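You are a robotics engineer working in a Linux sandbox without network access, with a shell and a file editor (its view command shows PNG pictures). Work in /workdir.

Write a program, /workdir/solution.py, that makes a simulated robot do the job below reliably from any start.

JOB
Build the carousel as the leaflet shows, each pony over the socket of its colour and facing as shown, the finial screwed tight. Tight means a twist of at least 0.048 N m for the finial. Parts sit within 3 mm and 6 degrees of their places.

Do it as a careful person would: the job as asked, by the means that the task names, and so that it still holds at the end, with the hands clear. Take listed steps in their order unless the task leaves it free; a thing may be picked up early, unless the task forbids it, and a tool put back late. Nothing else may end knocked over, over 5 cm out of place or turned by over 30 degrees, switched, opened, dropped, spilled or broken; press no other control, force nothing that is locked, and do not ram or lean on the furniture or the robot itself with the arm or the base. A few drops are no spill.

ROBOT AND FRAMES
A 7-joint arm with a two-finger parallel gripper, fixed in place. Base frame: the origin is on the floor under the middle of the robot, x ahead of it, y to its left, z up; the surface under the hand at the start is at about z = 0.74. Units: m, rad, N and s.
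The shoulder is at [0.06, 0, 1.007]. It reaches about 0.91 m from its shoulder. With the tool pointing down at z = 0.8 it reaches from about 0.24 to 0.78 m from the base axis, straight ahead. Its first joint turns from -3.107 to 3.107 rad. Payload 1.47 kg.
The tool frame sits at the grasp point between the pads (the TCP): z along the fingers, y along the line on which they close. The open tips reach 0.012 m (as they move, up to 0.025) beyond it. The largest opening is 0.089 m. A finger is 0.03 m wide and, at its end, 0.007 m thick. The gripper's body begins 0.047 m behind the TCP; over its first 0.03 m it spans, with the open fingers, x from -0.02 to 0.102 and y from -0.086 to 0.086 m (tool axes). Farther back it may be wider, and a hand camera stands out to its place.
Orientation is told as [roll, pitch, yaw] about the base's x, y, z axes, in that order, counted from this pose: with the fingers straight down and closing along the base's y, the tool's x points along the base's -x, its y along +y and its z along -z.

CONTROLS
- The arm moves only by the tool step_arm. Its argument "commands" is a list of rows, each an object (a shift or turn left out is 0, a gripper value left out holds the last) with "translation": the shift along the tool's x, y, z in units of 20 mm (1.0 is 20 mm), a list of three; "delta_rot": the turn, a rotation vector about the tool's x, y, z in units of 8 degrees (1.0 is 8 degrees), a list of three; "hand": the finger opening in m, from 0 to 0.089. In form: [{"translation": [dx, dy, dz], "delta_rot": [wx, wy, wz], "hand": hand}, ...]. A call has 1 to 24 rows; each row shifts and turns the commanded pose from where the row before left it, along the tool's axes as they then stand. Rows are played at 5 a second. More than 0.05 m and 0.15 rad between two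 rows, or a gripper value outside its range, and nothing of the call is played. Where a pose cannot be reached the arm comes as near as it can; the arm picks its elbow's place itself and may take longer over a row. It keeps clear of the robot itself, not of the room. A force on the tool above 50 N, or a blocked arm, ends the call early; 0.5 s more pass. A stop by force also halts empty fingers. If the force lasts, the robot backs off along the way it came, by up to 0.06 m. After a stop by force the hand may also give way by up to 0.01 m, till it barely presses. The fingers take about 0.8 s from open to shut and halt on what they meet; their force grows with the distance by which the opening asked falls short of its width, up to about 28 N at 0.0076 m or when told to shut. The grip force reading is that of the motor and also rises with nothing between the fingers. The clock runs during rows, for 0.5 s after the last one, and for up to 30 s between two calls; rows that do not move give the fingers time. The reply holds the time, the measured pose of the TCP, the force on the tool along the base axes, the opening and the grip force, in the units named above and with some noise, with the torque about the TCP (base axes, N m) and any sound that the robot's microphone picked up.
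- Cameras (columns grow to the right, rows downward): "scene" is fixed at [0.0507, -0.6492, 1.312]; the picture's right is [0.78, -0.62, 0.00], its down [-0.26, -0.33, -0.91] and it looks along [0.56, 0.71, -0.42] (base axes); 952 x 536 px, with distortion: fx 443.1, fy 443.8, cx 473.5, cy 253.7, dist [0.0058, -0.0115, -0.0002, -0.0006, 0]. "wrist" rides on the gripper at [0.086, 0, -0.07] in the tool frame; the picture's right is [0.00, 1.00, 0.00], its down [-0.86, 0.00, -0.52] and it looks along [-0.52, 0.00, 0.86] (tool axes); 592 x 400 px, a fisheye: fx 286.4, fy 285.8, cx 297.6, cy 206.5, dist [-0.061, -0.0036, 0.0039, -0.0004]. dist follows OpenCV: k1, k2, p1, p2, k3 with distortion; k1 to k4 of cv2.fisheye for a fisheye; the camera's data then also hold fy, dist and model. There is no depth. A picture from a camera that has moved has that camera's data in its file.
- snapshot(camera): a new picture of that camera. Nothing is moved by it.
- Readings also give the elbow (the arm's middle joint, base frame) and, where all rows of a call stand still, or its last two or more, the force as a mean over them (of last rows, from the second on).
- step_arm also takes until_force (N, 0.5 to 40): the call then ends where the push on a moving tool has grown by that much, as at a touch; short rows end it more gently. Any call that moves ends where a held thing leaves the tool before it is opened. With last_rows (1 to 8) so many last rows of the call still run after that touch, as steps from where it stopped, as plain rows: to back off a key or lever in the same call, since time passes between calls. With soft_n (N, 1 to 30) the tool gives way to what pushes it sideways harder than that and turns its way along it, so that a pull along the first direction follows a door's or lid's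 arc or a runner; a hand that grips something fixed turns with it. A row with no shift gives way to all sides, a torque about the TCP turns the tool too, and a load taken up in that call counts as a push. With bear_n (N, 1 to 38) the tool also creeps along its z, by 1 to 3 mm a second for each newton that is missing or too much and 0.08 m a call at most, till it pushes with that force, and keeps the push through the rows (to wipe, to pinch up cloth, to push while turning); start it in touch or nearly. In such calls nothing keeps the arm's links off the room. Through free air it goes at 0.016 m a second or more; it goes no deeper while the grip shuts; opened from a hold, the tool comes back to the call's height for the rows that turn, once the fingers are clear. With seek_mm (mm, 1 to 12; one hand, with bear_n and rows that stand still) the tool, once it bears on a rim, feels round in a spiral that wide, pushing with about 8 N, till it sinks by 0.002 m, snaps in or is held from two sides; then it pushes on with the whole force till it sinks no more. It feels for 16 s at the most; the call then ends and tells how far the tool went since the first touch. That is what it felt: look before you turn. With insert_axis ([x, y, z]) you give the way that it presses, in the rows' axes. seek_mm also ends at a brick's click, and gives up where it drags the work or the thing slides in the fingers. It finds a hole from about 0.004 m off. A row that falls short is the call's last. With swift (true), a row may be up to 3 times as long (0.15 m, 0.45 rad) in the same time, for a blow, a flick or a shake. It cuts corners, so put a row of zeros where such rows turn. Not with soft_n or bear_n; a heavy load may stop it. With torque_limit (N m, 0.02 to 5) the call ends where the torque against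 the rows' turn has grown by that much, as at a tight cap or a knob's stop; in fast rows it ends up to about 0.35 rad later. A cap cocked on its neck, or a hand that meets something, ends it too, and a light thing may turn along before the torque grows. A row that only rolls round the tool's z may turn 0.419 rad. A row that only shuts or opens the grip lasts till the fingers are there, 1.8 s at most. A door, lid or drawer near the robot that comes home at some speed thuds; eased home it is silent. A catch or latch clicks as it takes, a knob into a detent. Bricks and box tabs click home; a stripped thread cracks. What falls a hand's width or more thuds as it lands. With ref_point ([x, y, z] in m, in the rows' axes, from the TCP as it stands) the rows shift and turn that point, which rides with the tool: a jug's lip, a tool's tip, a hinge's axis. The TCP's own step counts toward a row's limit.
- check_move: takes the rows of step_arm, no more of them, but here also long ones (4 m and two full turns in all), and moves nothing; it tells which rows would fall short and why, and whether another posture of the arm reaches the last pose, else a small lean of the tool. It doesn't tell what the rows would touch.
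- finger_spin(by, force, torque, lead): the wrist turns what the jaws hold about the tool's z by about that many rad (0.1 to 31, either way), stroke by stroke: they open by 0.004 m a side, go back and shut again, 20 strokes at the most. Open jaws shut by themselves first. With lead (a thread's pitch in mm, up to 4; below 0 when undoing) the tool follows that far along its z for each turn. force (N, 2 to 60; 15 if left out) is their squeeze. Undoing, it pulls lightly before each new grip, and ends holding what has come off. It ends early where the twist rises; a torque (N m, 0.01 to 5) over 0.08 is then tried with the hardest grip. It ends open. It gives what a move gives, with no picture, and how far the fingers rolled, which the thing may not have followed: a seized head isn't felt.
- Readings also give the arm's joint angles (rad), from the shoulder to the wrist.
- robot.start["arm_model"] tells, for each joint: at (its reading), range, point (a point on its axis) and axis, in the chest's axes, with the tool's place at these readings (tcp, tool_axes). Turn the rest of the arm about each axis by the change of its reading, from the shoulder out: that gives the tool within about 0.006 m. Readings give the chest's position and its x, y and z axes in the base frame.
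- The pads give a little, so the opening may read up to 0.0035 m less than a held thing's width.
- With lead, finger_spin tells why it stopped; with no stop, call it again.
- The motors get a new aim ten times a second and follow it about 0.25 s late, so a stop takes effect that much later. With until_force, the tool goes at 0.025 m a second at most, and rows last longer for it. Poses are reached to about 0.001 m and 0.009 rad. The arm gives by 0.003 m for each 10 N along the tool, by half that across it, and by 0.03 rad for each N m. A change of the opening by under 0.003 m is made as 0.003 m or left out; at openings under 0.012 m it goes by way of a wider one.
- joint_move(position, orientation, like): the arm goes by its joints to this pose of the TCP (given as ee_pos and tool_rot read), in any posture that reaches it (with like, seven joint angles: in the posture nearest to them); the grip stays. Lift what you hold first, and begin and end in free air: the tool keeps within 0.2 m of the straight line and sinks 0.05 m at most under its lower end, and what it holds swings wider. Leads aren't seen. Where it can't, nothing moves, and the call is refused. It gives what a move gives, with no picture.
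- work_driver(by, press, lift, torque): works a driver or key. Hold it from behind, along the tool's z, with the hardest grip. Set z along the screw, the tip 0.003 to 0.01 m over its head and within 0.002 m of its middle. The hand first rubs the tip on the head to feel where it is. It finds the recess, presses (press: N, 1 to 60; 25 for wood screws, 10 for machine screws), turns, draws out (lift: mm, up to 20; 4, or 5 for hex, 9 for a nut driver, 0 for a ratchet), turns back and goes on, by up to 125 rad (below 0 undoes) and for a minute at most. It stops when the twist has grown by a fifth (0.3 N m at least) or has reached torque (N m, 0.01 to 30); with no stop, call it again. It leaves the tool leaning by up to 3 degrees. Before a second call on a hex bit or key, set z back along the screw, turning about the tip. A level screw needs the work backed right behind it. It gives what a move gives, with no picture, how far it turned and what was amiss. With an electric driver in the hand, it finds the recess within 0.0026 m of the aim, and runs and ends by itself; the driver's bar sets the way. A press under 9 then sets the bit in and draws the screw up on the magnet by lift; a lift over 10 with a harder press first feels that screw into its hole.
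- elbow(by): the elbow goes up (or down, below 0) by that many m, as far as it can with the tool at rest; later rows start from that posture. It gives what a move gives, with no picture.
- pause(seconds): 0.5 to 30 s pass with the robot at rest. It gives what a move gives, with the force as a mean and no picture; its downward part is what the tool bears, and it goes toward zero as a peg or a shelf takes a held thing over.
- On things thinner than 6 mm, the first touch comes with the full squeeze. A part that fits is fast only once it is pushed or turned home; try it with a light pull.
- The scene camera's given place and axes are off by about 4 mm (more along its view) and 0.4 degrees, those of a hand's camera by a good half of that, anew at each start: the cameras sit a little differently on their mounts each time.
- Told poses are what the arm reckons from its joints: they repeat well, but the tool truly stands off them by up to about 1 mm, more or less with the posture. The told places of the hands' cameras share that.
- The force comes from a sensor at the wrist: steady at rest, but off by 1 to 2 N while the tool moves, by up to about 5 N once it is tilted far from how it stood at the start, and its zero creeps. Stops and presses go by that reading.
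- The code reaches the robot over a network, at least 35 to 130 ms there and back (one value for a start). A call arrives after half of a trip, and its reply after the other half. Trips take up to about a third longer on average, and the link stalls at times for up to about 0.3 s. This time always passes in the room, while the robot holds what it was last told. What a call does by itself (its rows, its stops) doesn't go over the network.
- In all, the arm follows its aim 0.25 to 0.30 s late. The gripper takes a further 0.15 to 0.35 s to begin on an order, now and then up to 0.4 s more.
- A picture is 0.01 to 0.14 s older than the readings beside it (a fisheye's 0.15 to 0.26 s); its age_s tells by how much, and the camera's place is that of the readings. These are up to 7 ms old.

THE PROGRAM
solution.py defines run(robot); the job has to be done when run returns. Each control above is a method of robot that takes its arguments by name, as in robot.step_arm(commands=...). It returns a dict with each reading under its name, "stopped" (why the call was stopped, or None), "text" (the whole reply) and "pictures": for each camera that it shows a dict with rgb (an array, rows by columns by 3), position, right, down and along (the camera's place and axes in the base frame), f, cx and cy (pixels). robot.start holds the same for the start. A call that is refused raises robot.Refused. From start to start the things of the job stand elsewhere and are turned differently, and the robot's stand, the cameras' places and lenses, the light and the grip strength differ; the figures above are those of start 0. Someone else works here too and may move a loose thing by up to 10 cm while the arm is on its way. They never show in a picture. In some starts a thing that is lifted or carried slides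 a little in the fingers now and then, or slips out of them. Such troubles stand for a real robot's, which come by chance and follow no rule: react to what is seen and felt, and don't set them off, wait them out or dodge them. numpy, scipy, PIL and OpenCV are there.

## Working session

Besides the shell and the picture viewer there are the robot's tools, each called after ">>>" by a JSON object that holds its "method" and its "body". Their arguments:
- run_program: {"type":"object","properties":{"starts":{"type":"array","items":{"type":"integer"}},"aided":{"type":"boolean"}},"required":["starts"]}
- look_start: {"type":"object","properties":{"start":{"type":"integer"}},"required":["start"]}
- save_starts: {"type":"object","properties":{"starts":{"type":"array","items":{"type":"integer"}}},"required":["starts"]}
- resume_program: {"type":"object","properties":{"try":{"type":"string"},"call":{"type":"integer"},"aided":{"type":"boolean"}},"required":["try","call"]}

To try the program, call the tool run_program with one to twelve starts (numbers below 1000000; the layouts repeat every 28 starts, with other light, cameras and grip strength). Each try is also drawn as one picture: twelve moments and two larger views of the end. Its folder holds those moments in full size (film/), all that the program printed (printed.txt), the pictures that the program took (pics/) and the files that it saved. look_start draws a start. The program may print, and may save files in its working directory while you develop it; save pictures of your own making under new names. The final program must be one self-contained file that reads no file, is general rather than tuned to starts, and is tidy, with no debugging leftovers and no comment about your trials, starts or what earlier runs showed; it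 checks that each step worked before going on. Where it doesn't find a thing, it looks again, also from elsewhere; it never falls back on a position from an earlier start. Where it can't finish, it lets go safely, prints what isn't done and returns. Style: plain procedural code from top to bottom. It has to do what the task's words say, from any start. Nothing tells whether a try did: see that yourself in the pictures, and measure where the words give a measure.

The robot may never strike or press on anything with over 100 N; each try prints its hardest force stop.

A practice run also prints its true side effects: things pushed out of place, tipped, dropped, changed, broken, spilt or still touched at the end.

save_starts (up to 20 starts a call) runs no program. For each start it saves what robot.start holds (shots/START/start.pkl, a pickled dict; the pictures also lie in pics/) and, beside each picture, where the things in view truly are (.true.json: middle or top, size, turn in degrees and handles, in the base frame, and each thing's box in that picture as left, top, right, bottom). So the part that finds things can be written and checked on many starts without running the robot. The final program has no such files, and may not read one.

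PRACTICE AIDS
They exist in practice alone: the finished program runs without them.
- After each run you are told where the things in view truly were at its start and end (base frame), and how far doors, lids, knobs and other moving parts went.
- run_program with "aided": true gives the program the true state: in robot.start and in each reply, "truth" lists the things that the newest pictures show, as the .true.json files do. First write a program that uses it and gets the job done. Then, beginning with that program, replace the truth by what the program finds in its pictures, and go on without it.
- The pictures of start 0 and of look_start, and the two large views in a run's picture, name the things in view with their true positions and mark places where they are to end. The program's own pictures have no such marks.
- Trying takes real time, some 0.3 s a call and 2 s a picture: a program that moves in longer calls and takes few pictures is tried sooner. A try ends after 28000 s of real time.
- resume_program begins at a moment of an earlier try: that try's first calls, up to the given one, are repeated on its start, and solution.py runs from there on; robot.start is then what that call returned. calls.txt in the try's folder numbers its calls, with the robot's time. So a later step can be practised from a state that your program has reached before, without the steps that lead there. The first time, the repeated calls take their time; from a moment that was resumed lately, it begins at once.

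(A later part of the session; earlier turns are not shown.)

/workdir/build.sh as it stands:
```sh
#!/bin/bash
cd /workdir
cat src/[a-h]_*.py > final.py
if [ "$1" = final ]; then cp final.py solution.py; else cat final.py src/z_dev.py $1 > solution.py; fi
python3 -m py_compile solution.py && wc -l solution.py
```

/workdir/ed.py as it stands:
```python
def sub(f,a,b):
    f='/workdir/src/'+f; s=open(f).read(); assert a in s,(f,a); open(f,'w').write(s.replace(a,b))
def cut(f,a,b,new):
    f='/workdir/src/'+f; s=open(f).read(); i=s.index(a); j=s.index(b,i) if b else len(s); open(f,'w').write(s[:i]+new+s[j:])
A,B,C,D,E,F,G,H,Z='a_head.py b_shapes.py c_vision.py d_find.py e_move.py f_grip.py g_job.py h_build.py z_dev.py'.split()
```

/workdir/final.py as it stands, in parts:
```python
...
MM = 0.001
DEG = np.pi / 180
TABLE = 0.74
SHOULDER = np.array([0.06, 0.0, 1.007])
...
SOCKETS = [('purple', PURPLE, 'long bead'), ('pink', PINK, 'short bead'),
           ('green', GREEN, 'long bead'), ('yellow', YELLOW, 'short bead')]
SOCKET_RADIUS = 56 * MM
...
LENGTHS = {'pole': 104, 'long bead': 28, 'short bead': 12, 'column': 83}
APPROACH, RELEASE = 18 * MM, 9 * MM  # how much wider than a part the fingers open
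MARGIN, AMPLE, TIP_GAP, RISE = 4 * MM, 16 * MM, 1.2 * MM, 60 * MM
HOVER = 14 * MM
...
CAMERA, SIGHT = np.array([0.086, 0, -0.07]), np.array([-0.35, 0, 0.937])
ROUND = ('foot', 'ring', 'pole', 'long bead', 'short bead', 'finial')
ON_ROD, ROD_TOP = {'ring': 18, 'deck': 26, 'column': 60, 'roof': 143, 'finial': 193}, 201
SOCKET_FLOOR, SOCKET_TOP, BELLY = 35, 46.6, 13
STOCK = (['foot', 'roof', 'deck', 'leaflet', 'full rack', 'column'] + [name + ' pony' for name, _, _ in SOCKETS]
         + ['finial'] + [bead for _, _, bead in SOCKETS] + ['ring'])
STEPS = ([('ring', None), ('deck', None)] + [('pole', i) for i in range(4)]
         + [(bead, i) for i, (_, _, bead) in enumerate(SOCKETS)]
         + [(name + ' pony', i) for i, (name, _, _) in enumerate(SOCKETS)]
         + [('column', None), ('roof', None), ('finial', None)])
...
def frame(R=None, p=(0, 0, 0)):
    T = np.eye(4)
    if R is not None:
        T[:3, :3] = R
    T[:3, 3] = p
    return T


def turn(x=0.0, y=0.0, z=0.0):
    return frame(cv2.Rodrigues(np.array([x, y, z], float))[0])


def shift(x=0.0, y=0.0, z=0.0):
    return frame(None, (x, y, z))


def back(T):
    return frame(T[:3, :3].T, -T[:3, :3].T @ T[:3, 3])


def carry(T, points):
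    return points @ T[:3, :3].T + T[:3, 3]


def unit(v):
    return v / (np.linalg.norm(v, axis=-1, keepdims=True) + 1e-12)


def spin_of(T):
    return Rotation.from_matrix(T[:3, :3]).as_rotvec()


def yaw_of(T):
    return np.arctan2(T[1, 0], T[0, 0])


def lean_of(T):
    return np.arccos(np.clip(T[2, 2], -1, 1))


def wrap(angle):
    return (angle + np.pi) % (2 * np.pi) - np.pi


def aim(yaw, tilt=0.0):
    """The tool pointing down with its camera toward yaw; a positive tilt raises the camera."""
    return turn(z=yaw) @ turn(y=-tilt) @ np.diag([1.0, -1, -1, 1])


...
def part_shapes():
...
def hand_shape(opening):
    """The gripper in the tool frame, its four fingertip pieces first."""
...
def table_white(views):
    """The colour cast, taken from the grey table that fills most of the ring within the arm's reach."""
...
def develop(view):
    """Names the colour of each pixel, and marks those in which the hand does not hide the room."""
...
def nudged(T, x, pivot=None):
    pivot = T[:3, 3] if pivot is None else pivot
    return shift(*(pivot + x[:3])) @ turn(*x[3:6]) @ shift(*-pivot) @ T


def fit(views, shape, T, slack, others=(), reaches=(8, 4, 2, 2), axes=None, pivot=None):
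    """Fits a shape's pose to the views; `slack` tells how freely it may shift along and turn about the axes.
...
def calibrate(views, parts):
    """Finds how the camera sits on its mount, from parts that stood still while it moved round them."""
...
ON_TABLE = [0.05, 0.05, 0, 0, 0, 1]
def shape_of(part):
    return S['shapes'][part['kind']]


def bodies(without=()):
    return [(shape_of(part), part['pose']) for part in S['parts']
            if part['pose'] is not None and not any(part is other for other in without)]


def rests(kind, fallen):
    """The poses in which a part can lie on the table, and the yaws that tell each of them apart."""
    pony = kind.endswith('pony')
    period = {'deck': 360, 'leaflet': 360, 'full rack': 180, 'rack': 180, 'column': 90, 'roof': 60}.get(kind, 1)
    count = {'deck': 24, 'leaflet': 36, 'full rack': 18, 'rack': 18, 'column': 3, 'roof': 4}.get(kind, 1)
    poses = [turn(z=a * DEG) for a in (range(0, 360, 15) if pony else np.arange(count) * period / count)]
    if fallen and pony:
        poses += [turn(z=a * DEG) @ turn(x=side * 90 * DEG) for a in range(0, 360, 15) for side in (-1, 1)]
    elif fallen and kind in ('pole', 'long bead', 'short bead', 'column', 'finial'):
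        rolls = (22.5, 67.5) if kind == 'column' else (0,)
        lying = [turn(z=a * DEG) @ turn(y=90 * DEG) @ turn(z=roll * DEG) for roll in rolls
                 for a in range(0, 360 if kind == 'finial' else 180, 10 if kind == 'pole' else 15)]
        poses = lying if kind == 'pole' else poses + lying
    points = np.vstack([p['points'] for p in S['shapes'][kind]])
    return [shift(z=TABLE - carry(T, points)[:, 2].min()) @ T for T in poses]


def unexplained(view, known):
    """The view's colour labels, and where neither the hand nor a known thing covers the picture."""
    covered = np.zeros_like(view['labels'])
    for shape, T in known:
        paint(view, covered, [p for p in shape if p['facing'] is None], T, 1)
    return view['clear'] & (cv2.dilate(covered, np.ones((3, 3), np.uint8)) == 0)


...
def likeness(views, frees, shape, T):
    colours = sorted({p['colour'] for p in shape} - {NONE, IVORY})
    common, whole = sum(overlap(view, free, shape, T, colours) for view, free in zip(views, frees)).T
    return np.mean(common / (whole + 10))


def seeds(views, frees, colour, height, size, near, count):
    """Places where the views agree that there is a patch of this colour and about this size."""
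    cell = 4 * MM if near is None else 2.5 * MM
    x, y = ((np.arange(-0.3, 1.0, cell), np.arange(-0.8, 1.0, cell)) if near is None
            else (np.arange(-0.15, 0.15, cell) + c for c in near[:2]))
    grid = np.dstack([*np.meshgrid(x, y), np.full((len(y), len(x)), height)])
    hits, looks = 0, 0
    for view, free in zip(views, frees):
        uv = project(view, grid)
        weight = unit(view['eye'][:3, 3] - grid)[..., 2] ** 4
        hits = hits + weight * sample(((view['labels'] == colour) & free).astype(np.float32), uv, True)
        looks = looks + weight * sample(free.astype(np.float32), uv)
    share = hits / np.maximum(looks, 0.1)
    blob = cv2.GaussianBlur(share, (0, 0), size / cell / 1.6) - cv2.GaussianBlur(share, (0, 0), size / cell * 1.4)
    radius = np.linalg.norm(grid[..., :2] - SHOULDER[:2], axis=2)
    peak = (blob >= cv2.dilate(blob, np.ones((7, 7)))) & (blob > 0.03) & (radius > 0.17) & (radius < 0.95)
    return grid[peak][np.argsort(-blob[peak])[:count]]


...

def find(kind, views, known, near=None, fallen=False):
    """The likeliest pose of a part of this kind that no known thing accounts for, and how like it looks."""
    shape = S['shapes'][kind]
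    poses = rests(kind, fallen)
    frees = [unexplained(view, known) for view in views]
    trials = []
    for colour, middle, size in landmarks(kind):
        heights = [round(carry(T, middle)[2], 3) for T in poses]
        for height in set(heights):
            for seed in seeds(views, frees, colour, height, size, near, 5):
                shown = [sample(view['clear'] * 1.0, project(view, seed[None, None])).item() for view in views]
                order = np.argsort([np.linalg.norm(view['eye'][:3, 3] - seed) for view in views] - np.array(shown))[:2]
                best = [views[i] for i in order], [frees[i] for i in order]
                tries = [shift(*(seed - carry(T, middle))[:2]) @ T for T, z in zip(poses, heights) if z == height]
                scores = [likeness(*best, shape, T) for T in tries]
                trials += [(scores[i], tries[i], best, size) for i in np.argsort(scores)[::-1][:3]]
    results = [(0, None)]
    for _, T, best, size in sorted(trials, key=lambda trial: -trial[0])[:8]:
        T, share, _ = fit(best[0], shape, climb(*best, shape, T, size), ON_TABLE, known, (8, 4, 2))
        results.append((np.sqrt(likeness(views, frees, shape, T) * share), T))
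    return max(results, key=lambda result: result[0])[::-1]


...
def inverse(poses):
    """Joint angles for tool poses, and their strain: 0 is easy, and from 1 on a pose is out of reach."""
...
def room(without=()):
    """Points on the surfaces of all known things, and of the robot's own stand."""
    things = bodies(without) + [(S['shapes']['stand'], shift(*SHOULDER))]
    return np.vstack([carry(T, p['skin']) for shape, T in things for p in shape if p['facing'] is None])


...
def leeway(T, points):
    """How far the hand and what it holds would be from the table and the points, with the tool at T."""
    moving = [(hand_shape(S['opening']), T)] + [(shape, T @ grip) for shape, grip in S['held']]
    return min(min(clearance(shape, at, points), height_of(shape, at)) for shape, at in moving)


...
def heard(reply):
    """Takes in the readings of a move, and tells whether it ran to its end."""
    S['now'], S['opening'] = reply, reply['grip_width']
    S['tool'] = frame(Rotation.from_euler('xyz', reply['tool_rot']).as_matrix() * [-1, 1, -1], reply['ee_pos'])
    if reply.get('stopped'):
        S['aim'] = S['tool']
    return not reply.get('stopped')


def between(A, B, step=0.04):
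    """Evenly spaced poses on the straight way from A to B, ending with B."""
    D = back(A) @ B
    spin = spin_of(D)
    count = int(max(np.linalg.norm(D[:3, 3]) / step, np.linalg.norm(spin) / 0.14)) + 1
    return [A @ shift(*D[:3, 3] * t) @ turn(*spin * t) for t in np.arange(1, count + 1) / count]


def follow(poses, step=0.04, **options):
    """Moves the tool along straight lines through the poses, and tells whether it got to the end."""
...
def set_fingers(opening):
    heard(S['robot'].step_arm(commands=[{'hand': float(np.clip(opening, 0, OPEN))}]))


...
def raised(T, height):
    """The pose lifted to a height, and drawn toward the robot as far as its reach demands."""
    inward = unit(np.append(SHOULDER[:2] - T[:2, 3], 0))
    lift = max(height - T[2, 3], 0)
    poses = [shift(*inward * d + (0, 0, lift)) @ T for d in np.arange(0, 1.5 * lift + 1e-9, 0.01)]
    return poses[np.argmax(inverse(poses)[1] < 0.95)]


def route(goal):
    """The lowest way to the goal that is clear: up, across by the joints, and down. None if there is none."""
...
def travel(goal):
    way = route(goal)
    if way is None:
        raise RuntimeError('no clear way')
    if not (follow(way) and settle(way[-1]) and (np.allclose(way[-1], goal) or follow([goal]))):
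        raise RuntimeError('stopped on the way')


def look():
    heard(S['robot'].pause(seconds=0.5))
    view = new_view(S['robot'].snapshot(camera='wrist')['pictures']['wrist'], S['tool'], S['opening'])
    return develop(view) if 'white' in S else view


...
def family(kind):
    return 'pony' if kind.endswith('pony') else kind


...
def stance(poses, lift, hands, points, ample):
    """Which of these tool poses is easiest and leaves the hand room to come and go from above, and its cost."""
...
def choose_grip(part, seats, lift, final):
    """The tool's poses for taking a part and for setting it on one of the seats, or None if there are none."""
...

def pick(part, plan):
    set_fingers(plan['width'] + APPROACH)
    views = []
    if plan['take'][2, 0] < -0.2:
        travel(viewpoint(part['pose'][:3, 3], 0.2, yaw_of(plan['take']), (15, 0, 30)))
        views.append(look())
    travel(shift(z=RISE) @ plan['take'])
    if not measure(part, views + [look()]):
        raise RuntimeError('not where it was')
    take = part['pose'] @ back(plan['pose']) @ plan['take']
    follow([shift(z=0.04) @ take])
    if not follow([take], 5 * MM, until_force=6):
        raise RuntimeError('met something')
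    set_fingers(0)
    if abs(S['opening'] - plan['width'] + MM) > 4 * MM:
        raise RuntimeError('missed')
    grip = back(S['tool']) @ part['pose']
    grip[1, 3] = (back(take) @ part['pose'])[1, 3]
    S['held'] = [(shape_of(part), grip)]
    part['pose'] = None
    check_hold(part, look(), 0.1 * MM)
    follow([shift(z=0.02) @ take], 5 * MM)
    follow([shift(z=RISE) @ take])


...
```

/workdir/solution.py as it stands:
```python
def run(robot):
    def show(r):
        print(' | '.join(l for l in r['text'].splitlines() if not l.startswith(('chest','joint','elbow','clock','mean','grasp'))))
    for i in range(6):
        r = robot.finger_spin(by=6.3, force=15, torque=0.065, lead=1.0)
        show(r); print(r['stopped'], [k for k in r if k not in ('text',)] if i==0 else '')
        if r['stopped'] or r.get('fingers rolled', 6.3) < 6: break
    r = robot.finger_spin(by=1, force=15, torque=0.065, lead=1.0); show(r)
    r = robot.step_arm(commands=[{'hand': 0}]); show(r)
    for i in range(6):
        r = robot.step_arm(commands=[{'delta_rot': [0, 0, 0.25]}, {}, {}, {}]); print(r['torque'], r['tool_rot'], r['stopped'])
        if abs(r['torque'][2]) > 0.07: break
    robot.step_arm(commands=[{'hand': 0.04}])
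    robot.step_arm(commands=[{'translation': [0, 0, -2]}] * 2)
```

>>> {"method": "resume_program", "body": {"try": "010_start0", "call": 217}}

```text
start 0: the program ran to its end; ended at 549 s after 11 calls; force stops 0; side effects: none; picture: runs/011_start0/film.png
truly, at the start (base frame, m): carousel foot middle [0.475, -0.046, 0.84], turned 177.0 degrees; bearing ring middle [0.643, 0.067, 0.744], turned 26.0 degrees; carousel deck middle [0.656, 0.293, 0.757], turned 166.0 degrees; carousel pole middle [0.582, -0.204, 0.797], turned -97.0 degrees; short bead middle [0.467, -0.373, 0.746], turned 71.0 degrees; wooden pony middle [0.324, -0.283, 0.768], turned 97.0 degrees; carousel pole middle [0.577, -0.247, 0.797], turned -97.0 degrees; long bead middle [0.644, -0.204, 0.754], turned -9.0 degrees; wooden pony middle [0.616, -0.084, 0.768], turned -61.0 degrees; carousel pole middle [0.571, -0.291, 0.797], turned -97.0 degrees; short bead middle [0.395, -0.327, 0.746], turned 172.0 degrees; wooden pony middle [0.297, -0.126, 0.768], turned 118.0 degrees; carousel pole middle [0.566, -0.335, 0.797], turned -97.0 degrees; long bead middle [0.271, -0.273, 0.754], turned -180.0 degrees; wooden pony middle [0.707, -0.388, 0.768], turned 44.0 degrees; striped column middle [0.512, 0.252, 0.781], turned -144.0 degrees
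truly, at the end (base frame, m): carousel foot middle [0.473, -0.045, 0.84], turned 176.0 degrees; carousel deck middle [0.472, -0.044, 0.783], turned 19.0 degrees; carousel pole middle [0.582, -0.204, 0.797], turned -97.0 degrees; short bead middle [0.467, -0.373, 0.746], turned 71.0 degrees; wooden pony middle [0.324, -0.283, 0.768], turned 97.0 degrees; carousel pole middle [0.577, -0.247, 0.797], turned -97.0 degrees; long bead middle [0.644, -0.204, 0.754], turned -9.0 degrees; wooden pony middle [0.616, -0.084, 0.768], turned -61.0 degrees; carousel pole middle [0.571, -0.291, 0.797], turned -97.0 degrees; short bead middle [0.395, -0.327, 0.746], turned 172.0 degrees; wooden pony middle [0.297, -0.126, 0.768], turned 118.0 degrees; carousel pole middle [0.566, -0.335, 0.797], turned -97.0 degrees; long bead middle [0.271, -0.273, 0.754], turned -180.0 degrees; wooden pony middle [0.707, -0.388, 0.768], turned 44.0 degrees; striped column middle [0.472, -0.044, 0.841], turned -117.0 degrees; striped canopy middle [0.472, -0.044, 0.908], turned -131.0 degrees
ee_pos: [0.473, -0.0465, 0.9627] | tool_rot: [-0.051, 0.002, 2.871] | ft_force: [0.1, -0.1, 0.1] | torque: [0.01, 0.03, 0.0] | grip_width: 0.0382 | fingers rolled: 6.301 | strokes: 4
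None ['stopped', 'clock', 'ee_pos', 'tool_rot', 'ft_force', 'mean force', 'torque', 'grip_width', 'grasp_force', 'joint angles', 'elbow', 'chest position', 'chest axes', 'fingers rolled', 'strokes', 'pictures']
ee_pos: [0.4718, -0.0452, 0.9614] | tool_rot: [-0.04, 0.009, -3.086] | ft_force: [0.2, 0.1, 0.0] | torque: [-0.02, 0.03, -0.01] | grip_width: 0.0382 | fingers rolled: 5.794 | strokes: 5 | stopped: the twist at the wrist rose to the torque asked for
the twist at the wrist rose to the torque asked for 
ee_pos: [0.4717, -0.045, 0.9615] | tool_rot: [-0.03, 0.009, -3.112] | ft_force: [0.1, 0.0, -0.1] | torque: [0.0, 0.01, -0.01] | grip_width: 0.0382 | fingers rolled: 0.017 | strokes: 2 | stopped: the twist at the wrist rose to the torque asked for
ee_pos: [0.4718, -0.045, 0.9616] | tool_rot: [-0.03, 0.009, -3.112] | ft_force: [0.1, 0.2, 0.4] | torque: [-0.05, 0.02, -0.01] | grip_width: 0.0257
[-0.08, -0.04, 0.06] [-0.026, 0.009, -3.14] None
[-0.15, 0.01, 0.07] [-0.028, 0.01, 3.103] None
[-0.19, -0.02, 0.07] [-0.026, 0.009, 3.068] None
[-0.23, -0.02, 0.06] [-0.025, 0.0, 3.037] None
[-0.18, 0.0, 0.17] [-0.03, 0.007, 3.003] None
```

```bash
cd /workdir && cat > src/g_job.py <<'E'


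# ---------------------------------------------------------------- looking round

def parts_of(kind):
    return [part for part in S['parts'] if part['kind'] == kind]


def bearing(point):
    return np.arctan2(point[1], point[0] - SHOULDER[0])


def look_at(point, distance, yaw, tilts=(0, 15, -15, 30)):
    """Takes a picture of the point from a clear place, with the camera on about this side of it."""
    points = room()
    for turned, tilt, more in sorted(product(np.arange(-180, 180, 20), tilts, (0, 0.04, 0.08, 0.14)),
                                     key=lambda c: abs(c[0]) + abs(c[1] - tilts[0]) + 400 * c[2]):
        T = shift(*point) @ aim(yaw + turned * DEG, tilt * DEG) @ shift(*-(CAMERA + (distance + more) * SIGHT))
        if inverse([T])[1][0] < 0.9 and leeway(T, points) > 0.02 and route(T):
            travel(T)
            return look()
    raise RuntimeError('there is no place to look from')


def survey(radius, height, first, yaw, tilt):
    """Pictures from an arc over the table, leaving out the places that the hand can't get to."""
    views = []
    for azimuth in np.arange(first, 121, 30) * DEG:
        T = shift(SHOULDER[0], 0, height) @ turn(z=azimuth) @ shift(radius) @ aim(yaw * DEG, tilt * DEG)
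        if leeway(T, room()) > 0.02 and route(T):
            travel(T)
            views.append(look())
    return views


def place(part, T):
    """Notes a part's new pose; what is mounted on the base goes with the base."""
    if part is S['base']:
        for rider in S['parts']:
            if 'step' in rider and rider['pose'] is not None:
                rider['pose'] = T @ back(part['pose']) @ rider['pose']
    part['pose'] = T


def measure(part, views, slack=None):
    """Fits a part's pose to the pictures, and tells whether they show it there."""
    if slack is None:
        slack = [0.02, 0.02, 0.1 * MM, 0, 0, 0 if part['kind'] in ROUND and lean_of(part['pose']) < 0.3 else 0.3]
    T, share, count = fit(views, shape_of(part), part['pose'], slack, bodies(without=[part]))
    if share > 0.45 and count > 15:
        place(part, T)
    return share > 0.45 and count > 15


def rack_slots():
    return [rack['pose'] @ shift(x * MM, 0, 5 * MM) for rack in parts_of('rack') if rack['pose'] is not None
            for x in (-66, -22, 22, 66)]


def resemblance(part, views, T):
    """How well the pictures agree that the part is at T."""
    known = bodies(without=[part])
    T, share, _ = fit(views, shape_of(part), T, ON_TABLE, known, (4, 2))
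    return np.sqrt(likeness(views, [unexplained(view, known) for view in views], shape_of(part), T) * share)


def search(views, fallen):
    """Finds the things whose places aren't known, and looks again from elsewhere while one is missing."""
    for tour in TOURS[1:] + [None]:
        for part in S['parts']:
            if part['pose'] is None and 'step' not in part:
                slots = rack_slots() if part['kind'] == 'pole' else []
                T, score = max([(T, resemblance(part, views, T)) for T in slots]
                               + [find(part['kind'], views, bodies(), fallen)], key=lambda found: found[1])
                part['pose'] = T if score > LIKE else None
        if tour is None or all(part['pose'] is not None or 'step' in part for part in S['parts']):
            return
        views = views + survey(*tour)


def take_stock():
    """Finds all things, and how the camera sits on the hand."""
    follow([raised(S['aim'], TOURS[0][1])])
    S['parts'] = [{'kind': kind, 'pose': None} for kind in STOCK]
    views = survey(*TOURS[0])
    S['white'] = table_white(views)
    views = [develop(view) for view in views]
    search(views, False)
    foot, deck, roof, rack = (parts_of(kind)[0] for kind in ('foot', 'deck', 'roof', 'full rack'))
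    if any(part['pose'] is None for part in (foot, deck, roof, rack)):
        raise RuntimeError('not all parts are to be seen')
    S['base'], rack['kind'] = foot, 'rack'
    S['parts'] += [{'kind': 'pole', 'pose': T} for T in rack_slots()]
    S['ground'] = ConvexHull([T[:2, 3] for _, T in bodies()]).equations
    close = [[look_at(part['pose'][:3, 3], distance, bearing(part['pose'][:3, 3]) + yaw * DEG) for yaw in yaws]
             for part, distance, yaws in ((deck, 0.2, (130, 0, -130)), (foot, 0.3, (-135, -45, 45, 135)))]
    calibrate(views + close[0] + close[1], [foot, deck, roof])
    for part in S['parts']:
        if part['pose'] is not None:
            measure(part, views)
    if not (measure(deck, close[0]) and measure(foot, close[1])):
        raise RuntimeError('things have moved')


def restock():
    """Looks over the whole table anew, for what has fallen or has been moved."""
    views = survey(*TOURS[0])
    base = S['base']
    if resemblance(base, views, base['pose']) < LIKE or not measure(base, views):
        T, score = find(base['kind'], views, [], False)
        if score > LIKE:
            place(base, T)
    for part in S['parts']:
        if part is not base and 'step' not in part and part['pose'] is not None and part['kind'] != 'leaflet':
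            measure(part, views)
            if resemblance(part, views, part['pose']) < LIKE:
                part['pose'] = None
    search(views, True)
E
cat > src/h_build.py <<'E'


# ---------------------------------------------------------------- handling

def grasp(part, plan):
    """Looks at the part from close by, and shuts the fingers on it."""
    part['pose'] = plan['pose']
    set_fingers(plan['width'] + APPROACH)
    views = []
    if plan['take'][2, 0] < -0.2:
        views.append(look_at(part['pose'][:3, 3], 0.2, yaw_of(plan['take']), (15, 0, 30)))
    travel(shift(z=RISE) @ plan['take'])
    if not measure(part, views + [look()]):
        raise RuntimeError('it is not where it was')
    take = part['pose'] @ back(plan['pose']) @ plan['take']
    if not (follow([shift(z=0.04) @ take]) and follow([take], 5 * MM, until_force=6)):
        raise RuntimeError('the hand met something')
    set_fingers(0)
    if abs(S['opening'] - plan['width'] + MM) > 4 * MM:
        raise RuntimeError('the fingers missed it')
    grip = back(S['tool']) @ part['pose']
    grip[1, 3] = (back(take) @ part['pose'])[1, 3]
    S['held'], S['in hand'], part['pose'] = [(shape_of(part), grip)], part, None


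def pick(part, plan):
    grasp(part, plan)
    take = S['aim']
    if not (follow([shift(z=0.02) @ take], 5 * MM) and follow([shift(z=RISE) @ take])):
        raise RuntimeError('it does not come free')


def check_hold(view):
    """Measures how the part lies in the fingers, in which it may have slid or swung."""
    shape, grip = S['held'][0]
    T = view['tool'] @ grip
    hinge = view['tool'][:3, 1]
    across = unit(np.cross(hinge, T[:3, 2]))
    axes = np.column_stack([across, np.cross(T[:3, 2], across), T[:3, 2]])
    spin = {'deck': 0.1, 'column': 0.05, 'roof': 0.05}.get(S['in hand']['kind'], 0.002)
    pads = carry(view['tool'], np.array([0, 0, 0.015]))
    best, share, _ = fit([view], shape, T, [0.3 * MM, 0.2 * MM, 0.3 * MM, 0.002, 0.01, spin], bodies(),
                         axes=axes, pivot=pads)
    for sunk, swung in product((0, 4, 8), (0, -7, 7)) if share < 0.75 else ():
        slid = nudged(T, np.array([0, 0, -sunk * MM, *hinge * swung * DEG]), pads)
        slid, score, _ = fit([view], shape, slid, [1 * MM, 0.2 * MM, 3 * MM, 0.002, 0.07, spin], bodies(),
                             axes=axes, pivot=pads)
        if score - 0.1 > share:
            best, share = slid, score - 0.1
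    S['held'] = [(shape, back(view['tool']) @ best)]


def let_go(rise):
    """Opens the fingers, lifts the hand off, and gives the pose in which the part was left."""
    T = S['tool'] @ S['held'][0][1]
    S['held'] = []
    set_fingers(S['opening'] + MM + RELEASE)
    follow([shift(z=rise) @ S['aim']], 0.02)
    return T


def free_spots(part):
    """Places among the parts on the table that are free and easy to reach, the best first."""
    r, a = (v.ravel() for v in np.meshgrid(np.arange(0.34, 0.66, 0.02), np.arange(-60, 120, 3) * DEG))
    spots = SHOULDER[:2] + np.column_stack([r * np.cos(a), r * np.sin(a)])
    outside = np.maximum((spots @ S['ground'][:, :2].T + S['ground'][:, 2]).max(1), 0)
    gaps = cdist(spots, room(without=[part])[::3, :2]).min(1) - max(p['radius'] for p in shape_of(part))
    costs = (np.abs(r - 0.48) + 0.2 * np.linalg.norm(spots - S['base']['pose'][:2, 3], axis=1)
             + 5 * np.maximum(0.07 - gaps, 0) + 5 * outside)
    best = []
    for i in np.argsort(costs):
        if len(best) < 3 and gaps[i] > 0.02 and outside[i] < 0.02 and all(
                np.linalg.norm(spots[i] - other) > 0.07 for other in best):
            best.append(spots[i])
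    return best


def put_down(seat):
    """Sets the held part on the table."""
    travel(shift(z=0.03) @ seat @ back(S['held'][0][1]))
    check_hold(look())
    goal = seat @ back(S['held'][0][1])
    follow([shift(z=0.012) @ goal])
    follow([shift(z=-6 * MM) @ goal], 1.5 * MM, until_force=3)
    let_go(RISE)
    S['in hand']['pose'] = seat


def stage(part, seat):
    """Moves a part that can't be mounted from where it lies to a better place, upright if that can be done."""
    lying = shift(*-part['pose'][:2, 3]) @ part['pose']
    spots = free_spots(part)
    choices = []
    if part['kind'] != 'pole':
        choices += [[shift(*spot, TABLE) @ turn(z=yaw_of(seat) + bearing(spot) - bearing(seat[:3, 3]) + a * DEG)
                     for a in yaws] for yaws in ((0, -25, 25), range(0, 360, 45)) for spot in spots]
    choices += [[shift(*spot) @ turn(z=a * DEG) @ lying for a in range(0, 360, 45)] for spot in spots]
    for seats in choices:
        plan = choose_grip(part, seats, RISE, False)
        if plan:
            pick(part, plan)
            return put_down(plan['goal'] @ back(plan['take']) @ plan['pose'])
    raise RuntimeError('there is no way to take it')


def free_hand():
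    """Gets the hand empty and into free air, whatever it was doing."""
    clear = shift(z=max(TABLE + (ROD_TOP + 25) * MM - (S['aim'] @ S['held'][0][1])[2, 3], 0) if S['held'] else 0.1)
    if leeway(S['aim'], room()) < 0.012:
        for T in between(S['aim'], clear @ S['aim'], 0.02):
            if leeway(S['aim'], room()) < 0.012 and not follow([raised(S['aim'], T[2, 3])], 5 * MM, until_force=10):
                break
    if S['held']:
        part, grip = S['in hand'], S['held'][0][1]
        upright = turn(z=yaw_of(S['aim'] @ grip))
        seats = [shift(*spot, TABLE) @ turn(z=a * DEG) @ upright for spot in free_spots(part) for a in range(0, 360, 30)]
        hand = [hand_shape(S['opening'] + RELEASE)]
        i = stance([seat @ back(grip) for seat in seats], RISE, hand, room(), AMPLE)[1]
        if i is None:
            let_go(RISE)
        else:
            put_down(seats[i])


# ---------------------------------------------------------------- assembling

def mounted(kind, socket):
    return next((part for part in S['parts'] if part.get('step') == (kind, socket)), None)


def seat_of(kind, socket):
    """Where a part sits when it is mounted, and where it first meets the rod, the socket or the pole."""
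    base = S['base']['pose']
    if socket is None:
        return base @ shift(z=ON_ROD[kind] * MM), base @ shift(z=ROD_TOP * MM)
    base = base @ turn(z=socket * 90 * DEG) @ shift(SOCKET_RADIUS) @ turn(z=90 * DEG)
    if kind == 'pole':
        return base @ shift(z=SOCKET_FLOOR * MM), base @ shift(z=SOCKET_TOP * MM)
    top = frame(base[:3, :3], carry(mounted('pole', socket)['pose'], np.array([0, 0, LENGTHS['pole'] * MM])))
    if family(kind) == 'pony':
        return base @ shift(z=(SOCKET_TOP + LENGTHS[SOCKETS[socket][2]] - BELLY) * MM), top @ shift(z=-BELLY * MM)
    return base @ shift(z=SOCKET_TOP * MM), top


def tool_for(seat, plan):
    """The tool pose near the planned one that puts the held part on the seat."""
    grip = S['held'][0][1]
    if family(S['in hand']['kind']) != 'pony':
        seat = seat @ turn(z=yaw_of(back(seat) @ plan['goal'] @ grip))
    return seat @ back(grip)


def thread(entry, depth):
    """Feels for the way in, first at the entry and then in widening rings round it; gives the offset that worked."""
    rings = [(0, 0)] + [(r * MM, a) for r, count in ((2.2, 6), (4.4, 11)) for a in np.arange(count) * 2 * np.pi / count]
    for radius, angle in rings:
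        aside = shift(radius * np.cos(angle), radius * np.sin(angle))
        follow([shift(z=4 * MM) @ aside @ entry])
        if follow([shift(z=-depth) @ aside @ entry], 1.5 * MM, until_force=4):
            return aside
        follow([shift(z=5 * MM) @ S['aim']])
    raise RuntimeError('it finds no way in')


def lower(kind, goal):
    """Lowers a threaded part to the goal; the parts that would drag the light foot along are not pressed."""
    if goal[2, 3] + 4 * MM > S['aim'][2, 3] or follow([shift(z=4 * MM) @ goal], 5 * MM, until_force=8):
        follow([shift(z=(0.5 if kind in ('ring', 'deck') else -3) * MM) @ goal], 1.2 * MM, until_force=3)


def screw_down(seat):
    """Turns the finial, which stands on the rod between the fingers, till it is tight."""
    S['held'] = []
    stops = 0
    for _ in range(14):
        reply = S['robot'].finger_spin(by=2 * np.pi, force=15, torque=TWIST, lead=PITCH)
        heard(reply)
        stops = stops + 1 if 'twist' in (reply.get('stopped') or '') else 0
        S['aim'] = S['tool']
        follow([shift(z=max(S['tool'][2, 3] - seat[2, 3], 0)) @ seat])
        if stops > 1:
            break
    follow([shift(z=RISE) @ S['aim']], 0.02)
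    if stops < 2:
        raise RuntimeError('it does not get tight')


def confirm(part, kind, socket, yaw):
    """Looks from up to three sides whether the part sits on its seat, and if so notes that it is mounted."""
    base = S['base']
    side = yaw_of(S['tool']) if socket is None else yaw_of(base['pose']) + socket * 90 * DEG
    spin = 0 if kind in ROUND else 0.3
    for turned in (0, 70, -70):
        seat = seat_of(kind, socket)[0]
        part['pose'] = seat @ turn(z=yaw)
        view = look_at(carry(seat, shape_of(part)[0]['centre']), 0.22, side + turned * DEG, (-10, 5, 20))
        measure(base, [view])
        seat = seat_of(kind, socket)[0]
        lean = 0.02 if kind == 'pole' else 0.005
        T, share, count = fit([view], shape_of(part), seat @ turn(z=yaw), [0.4 * MM, 0.4 * MM, 2 * MM, lean, lean, spin],
                              bodies(without=[part]))
        if count > 15 and share > 0.4 and np.linalg.norm(T[:3, 3] - seat[:3, 3]) < 3 * MM:
            part['pose'], part['step'] = seat @ turn(z=yaw_of(back(seat) @ T)), (kind, socket)
            if kind == 'deck':
                base.update(kind='base', pose=part['pose'] @ shift(z=-ON_ROD['deck'] * MM))
                part['pose'] = None
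            return True
    part['pose'] = None
    return False


def mount(kind, socket):
    spare = [part for part in parts_of(kind) if 'step' not in part and part['pose'] is not None]
    if not spare:
        raise RuntimeError('it is nowhere to be seen')
    seat, entry = seat_of(kind, socket)
    for part in spare + spare[:1] * 3:
        plan = choose_grip(part, [seat], entry[2, 3] - seat[2, 3] + HOVER, True)
        if plan:
            break
        if part is spare[-1] or len(spare) > 1 and part.pop('tried', False):
            stage(spare[0], seat)
            spare = spare[:1]
    else:
        raise RuntimeError('there is no grip that serves')
    pick(part, plan)
    travel(shift(z=HOVER) @ tool_for(entry, plan))
    view = look()
    check_hold(view)
    measure(S['base'], [view], [0.3 * MM, 0.3 * MM, 0.1 * MM, 0, 0, 0.01 * (S['base']['kind'] == 'base')])
    seat, entry = (tool_for(T, plan) for T in seat_of(kind, socket))
    if kind == 'finial':
        follow([shift(z=4 * MM) @ entry])
        if follow([shift(z=-8 * MM) @ entry], 0.8 * MM, until_force=2):
            raise RuntimeError('it missed the rod')
        screw_down(seat)
        yaw = 0
    else:
        aside = thread(entry, 9 * MM)
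        lower(kind, aside @ shift(z=plan['slide']) @ seat)
        T = let_go(entry[2, 3] + HOVER + 0.01 - S['aim'][2, 3])
        yaw = yaw_of(back(seat_of(kind, socket)[0]) @ T)
    if not confirm(part, kind, socket, yaw):
        raise RuntimeError('it is not on its seat')


def recover(kind, socket):
    """Frees the hand and finds out how things stand now."""
    free_hand()
    lost = [part for part in parts_of(kind) if part['pose'] is None and 'step' not in part]
    if not (lost and kind != 'finial' and confirm(lost[0], kind, socket, 0)):
        restock()


def persist(name, work, remedy, *step):
    """Does a piece of work, with the remedy after each setback, and tells whether it got done."""
    for attempt in range(ATTEMPTS):
        try:
            if attempt:
                remedy(*step)
            if not (step and mounted(*step)):
                work(*step)
            return True
        except (RuntimeError, S['robot'].Refused) as trouble:
            print(f'{name}: {trouble}')
    return False


def run(robot):
    S.update({'robot': robot, 'hands': {}, 'held': [], 'parts': [], 'shapes': part_shapes(), 'camera error': np.eye(4)})
    heard(robot.start)
    S['aim'] = S['tool']
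    if not persist('taking stock', take_stock, free_hand):
        print('Nothing is built: the parts were not found.')
        return
    for i, (kind, socket) in enumerate(STEPS):
        if not persist(kind, mount, recover, kind, socket):
            persist('letting go', free_hand, free_hand)
            print('Not mounted:', ', '.join(kind for kind, _ in STEPS[i:]))
            return
    print('The carousel is built and the finial is tight.')
E
python3 - <<'E'
from ed import *
sub(A,"S = {}","""TOURS = [(0.48, 1.06, -45, -90, 12), (0.56, 1.08, -60, 180, 0), (0.4, 1.04, -60, 0, 20)]
LIKE = 0.35  # how like its model a thing has to look
TWIST, PITCH = 0.08, 1.25
ATTEMPTS = 6

S = {}""")
sub(D,"def seeds(views, frees, colour, height, size, near, count):","def seeds(views, frees, colour, height, size, count):")
cut(D,"    cell = 4 * MM if near","    grid =","    cell = 4 * MM\n    x, y = np.arange(-0.3, 1.0, cell), np.arange(-0.8, 1.0, cell)\n")
sub(D,"def find(kind, views, known, near=None, fallen=False):","def find(kind, views, known, fallen):")
sub(D,"size, near, 5)","size, 5)")
sub(D,"period = {'deck': 360,","period = {'deck': 360, 'base': 360,")
sub(D,"count = {'deck': 24,","count = {'deck': 24, 'base': 24,")
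sub(E,"""        S['aim'] = S['tool']
    return not""","""        S['aim'] = S['tool']
    if S['held'] and ('left the tool' in (reply.get('stopped') or '') or S['opening'] < S['width'] - 4 * MM):
        S['held'] = []
        raise RuntimeError('it slipped from the fingers')
    return not""")
sub(H,"    S['held'], S['in hand'], part['pose'] = [(shape_of(part), grip)], part, None","    S.update({'held': [(shape_of(part), grip)], 'in hand': part, 'width': S['opening']})\n    part['pose'] = None")
cut(H,"    for part in spare + spare[:1] * 3:","    pick(part, plan)\n    travel(shift(z=HOVER)","""    for _ in range(4):
        plans = ((part, choose_grip(part, [seat], entry[2, 3] - seat[2, 3] + HOVER, True)) for part in spare)
        part, plan = next((found for found in plans if found[1]), (None, None))
        if plan:
            break
        stage(spare[0], seat)
    else:
        raise RuntimeError('there is no grip that serves')
""")
sub(G,"np.arange(first, 121, 30)","np.arange(first, 61 - first, 30)")
sub(E,"'no clear way'","'there is no clear way'"); sub(E,"'stopped on the way'","'the arm was stopped on its way'")
E
cat > src/z_dev.py <<'E'


# ================================================================ DEV
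import pickle, time, traceback, os
LOG = None; VIEWS = []; TRUTH = {}; LAST = {}; PREV = {}
def log(*a):
    print(*a, file=LOG); LOG.flush()
def print_(*a): log('!!! #%d' % S['robot'].n, *a)
def f1(v, k=1000, n=1): return '(' + ' '.join('%.*f' % (n, x * k) for x in np.ravel(v)) + ')'
class Spy:
    def __init__(s, r): s.r = r; s.start = r.start; s.n = 0; s.Refused = r.Refused
    def __getattr__(s, name):
        def call(**kw):
            s.n += 1
            r = getattr(s.r, name)(**kw)
            if r.get('truth') is not None and name == 'snapshot': TRUTH['now'] = r['truth']
            if name not in ('snapshot', 'check_move') and (r.get('stopped') or name in ('finger_spin',) or VERBOSE):
                T = frame(Rotation.from_euler('xyz', r['tool_rot']).as_matrix() * [-1, 1, -1], r['ee_pos'])
                log('  #%d' % s.n, name[:4], len(kw.get('commands', [])), kw.get('until_force', ''), 'at', f1(T[:3, 3], n=0), 'e', f1(T[:3, 3] - S['aim'][:3, 3]), 'F', f1(r['ft_force'], 1), 'w %.1f' % (r['grip_width'] * 1000), r.get('fingers rolled', ''), short(r.get('stopped')))
            for line in r['text'].splitlines():
                if 'heard' in line.lower(): log('  #%d SOUND' % s.n, line[:100])
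            return r
        return call
VERBOSE = False
SEEN = set()
def short(t):
    if not t: return ''
    k = ''.join(c for c in t if not c.isdigit()); new = k not in SEEN; SEEN.add(k)
    return t[:100] if new else t[:30]
def near_truth(kind, T):
    kind = kind.replace('base', 'foot'); c = np.vstack([p['points'] for p in S['shapes'][kind]]); c = carry(T, (c.min(0) + c.max(0)) / 2)
    o = [t for t in TRUTH.get('now', []) if kind.split()[-1].replace('roof', 'canopy') in t['name']]
    if not o: return ''
    t = min(o, key=lambda t: np.linalg.norm(t['centre'] - c))
    return 'err' + f1(c - t['centre']) + ' tilt %s/%.1f' % (t['tilt'], lean_of(T) / DEG) + (' dyaw %.0f' % (wrap(yaw_of(T) - t['yaw'] * DEG) / DEG) if 'pony' in kind else '')
def wrapfn(name, after=None, before=None):
    f = globals()[name]
    def g(*a, **k):
        c = before(*a, **k) if before else None
        r = f(*a, **k)
        if after: after(r, c, *a, **k)
        return r
    globals()[name] = g
def _look(v, c):
    VIEWS.append({**{k: v[k] for k in ('raw', 'told', 'tool', 'opening', 'focal', 'middle', 'dist')}, 'n': S['robot'].n, 'step': LAST.get('step'),
                  'grip': [g for _, g in S['held']], 'parts': [dict(p) for p in S['parts']], 'truth': TRUTH.get('now'), 'cam': S['camera error']})
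wrapfn('look', _look)
def _fit(r, c, views, shape, T, *a, **k):
    LAST['fit'] = r; LAST.setdefault('fits', []).append(r[1])
    if LAST.get('confirm') and shape is LAST['confirm'][1]:
        log('  #%d confirm %.2f %d' % (S['robot'].n, *r[1:]), 'd', f1(r[0][:3, 3] - T[:3, 3]), 'yaw %.1f' % (yaw_of(back(seat_of(*LAST['step'])[0]) @ r[0]) / DEG), near_truth(LAST['confirm'][0], r[0]))
wrapfn('fit', _fit)
wrapfn('confirm', lambda *a: LAST.update(confirm=None), lambda part, *a: LAST.update(confirm=(part['kind'], shape_of(part))))
wrapfn('measure', lambda r, c, part, views, *a, **k: len(views) < 5 and log('  #%d measure' % S['robot'].n, part['kind'], r, '%.2f %d' % LAST['fit'][1:], 'd', f1(LAST['fit'][0][:3, 3] - c[:3, 3]), '%.1f' % (wrap(yaw_of(LAST['fit'][0]) - yaw_of(c)) / DEG), near_truth(part['kind'], LAST['fit'][0])), lambda part, *a, **k: part['pose'])
wrapfn('check_hold', lambda r, c, view: log('  #%d hold' % S['robot'].n, '%.2f/%.2f %d' % (LAST['fits'][0], max(LAST['fits']), LAST['fit'][2]), 'd', f1(S['held'][0][1][:3, 3] - c[:3, 3]), f1(spin_of(S['held'][0][1] @ back(c)), 1 / DEG), 'w %.1f' % (S['opening'] * 1000), near_truth(S['in hand']['kind'], view['tool'] @ S['held'][0][1])), lambda *a: (LAST.update(fits=[]), S['held'][0][1])[1])
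wrapfn('choose_grip', lambda r, c, part, seats, lift, final: log('  plan' if final else '  stageplan', 'none' if r is None else 'tilt %.0f slide %.0f org %s j7 %s' % (np.arcsin(r['goal'][2, 0]) / DEG, r['slide'] * 1000, f1((back(r['take']) @ r['pose'])[:3, 3], n=0), f1(inverse([r['take'], r['goal']])[0][:, 6], 1)), '%.1fs' % (time.time() - c)), lambda *a: time.time())
wrapfn('calibrate', lambda *a: log('cam', f1(S['camera error'][:3, 3]), f1(spin_of(S['camera error']))))
wrapfn('find', lambda r, c, kind, *a, **k: LAST.setdefault('stock', []).append('%s %.2f' % (kind[:7], r[1]) + ('' if r[0] is None or not LAST.get('step') else f1(r[0][:3, 3], n=0) + '%.0f' % (lean_of(r[0]) / DEG))))
wrapfn('resemblance', lambda r, c, part, *a, **k: LAST.setdefault('stock', []).append('~%s %.2f' % (part['kind'][:6], r)))
wrapfn('search', lambda *a: log('  #%d search' % S['robot'].n, ' | '.join(LAST.pop('stock', []))))
def _state(*a):
    LAST['step'] = a; log('STEP', *a, '#%d' % S['robot'].n, 't=%.0f real=%.0f' % (S['now']['clock'], time.time() - LAST['t0']))
    pickle.dump({k: S[k] for k in ('parts', 'base', 'camera error', 'white', 'aim', 'ground', 'held')}, open('state_%d.pkl' % S['robot'].n, 'wb'))
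wrapfn('mount', None, _state)
wrapfn('recover', None, _state)
_persist = persist
def persist(name, work, remedy, *step):
    def loud(f):
        def g(*a):
            try: return f(*a)
            except (RuntimeError, S['robot'].Refused) as e:
                log('!!! #%d' % S['robot'].n, name, str(e)[:200]); raise
        return g
    return _persist(name, loud(work), loud(remedy), *step)
_run = run
def run(robot):
    global LOG
    LOG = open('log.txt', 'w'); LAST['t0'] = time.time()
    try:
        _run(Spy(robot))
        if 'extra' in globals(): extra()
    except Exception:
        log(traceback.format_exc()[-700:])
    log('END t=%.0f real=%.0f' % (S['now']['clock'], time.time() - LAST['t0']), 'mounted', sum('step' in p for p in S['parts']))
    for v in VIEWS: v['raw'] = cv2.imencode('.png', v['raw'])[1] if KEEP else None
    pickle.dump((VIEWS, S.get('white')), open('views.pkl', 'wb'))
KEEP = True
E
./build.sh; python3 -m pyflakes final.py 2>&1 | head; nproc; df -h /workdir | tail -1
```

```text
1348 solution.py
python3.13: No module named pyflakes
2
/dev/vda        252G  1.7G   80G   3% /
```

```bash
cd /workdir && ls runs && ./build.sh && grep -n "TOURS\b" src/a_head.py && grep -n "def mount" -A16 src/h_build.py | tail -18
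```

```text
002_start1
004_start0
005_start0
006_start0
007_start0
007_start16
007_start2
007_start21
007_start9
008_start0
009_start0
010_start0
011_start0
1348 solution.py
56:TOURS = [(0.48, 1.06, -45, -90, 12), (0.56, 1.08, -60, 180, 0), (0.4, 1.04, -60, 0, 20)]
--
213:def mount(kind, socket):
214-    spare = [part for part in parts_of(kind) if 'step' not in part and part['pose'] is not None]
215-    if not spare:
216-        raise RuntimeError('it is nowhere to be seen')
217-    seat, entry = seat_of(kind, socket)
218-    for _ in range(4):
219-        plans = ((part, choose_grip(part, [seat], entry[2, 3] - seat[2, 3] + HOVER, True)) for part in spare)
220-        part, plan = next((found for found in plans if found[1]), (None, None))
221-        if plan:
222-            break
223-        stage(spare[0], seat)
224-    else:
225-        raise RuntimeError('there is no grip that serves')
226-    pick(part, plan)
227-    travel(shift(z=HOVER) @ tool_for(entry, plan))
228-    view = look()
229-    check_hold(view)
```

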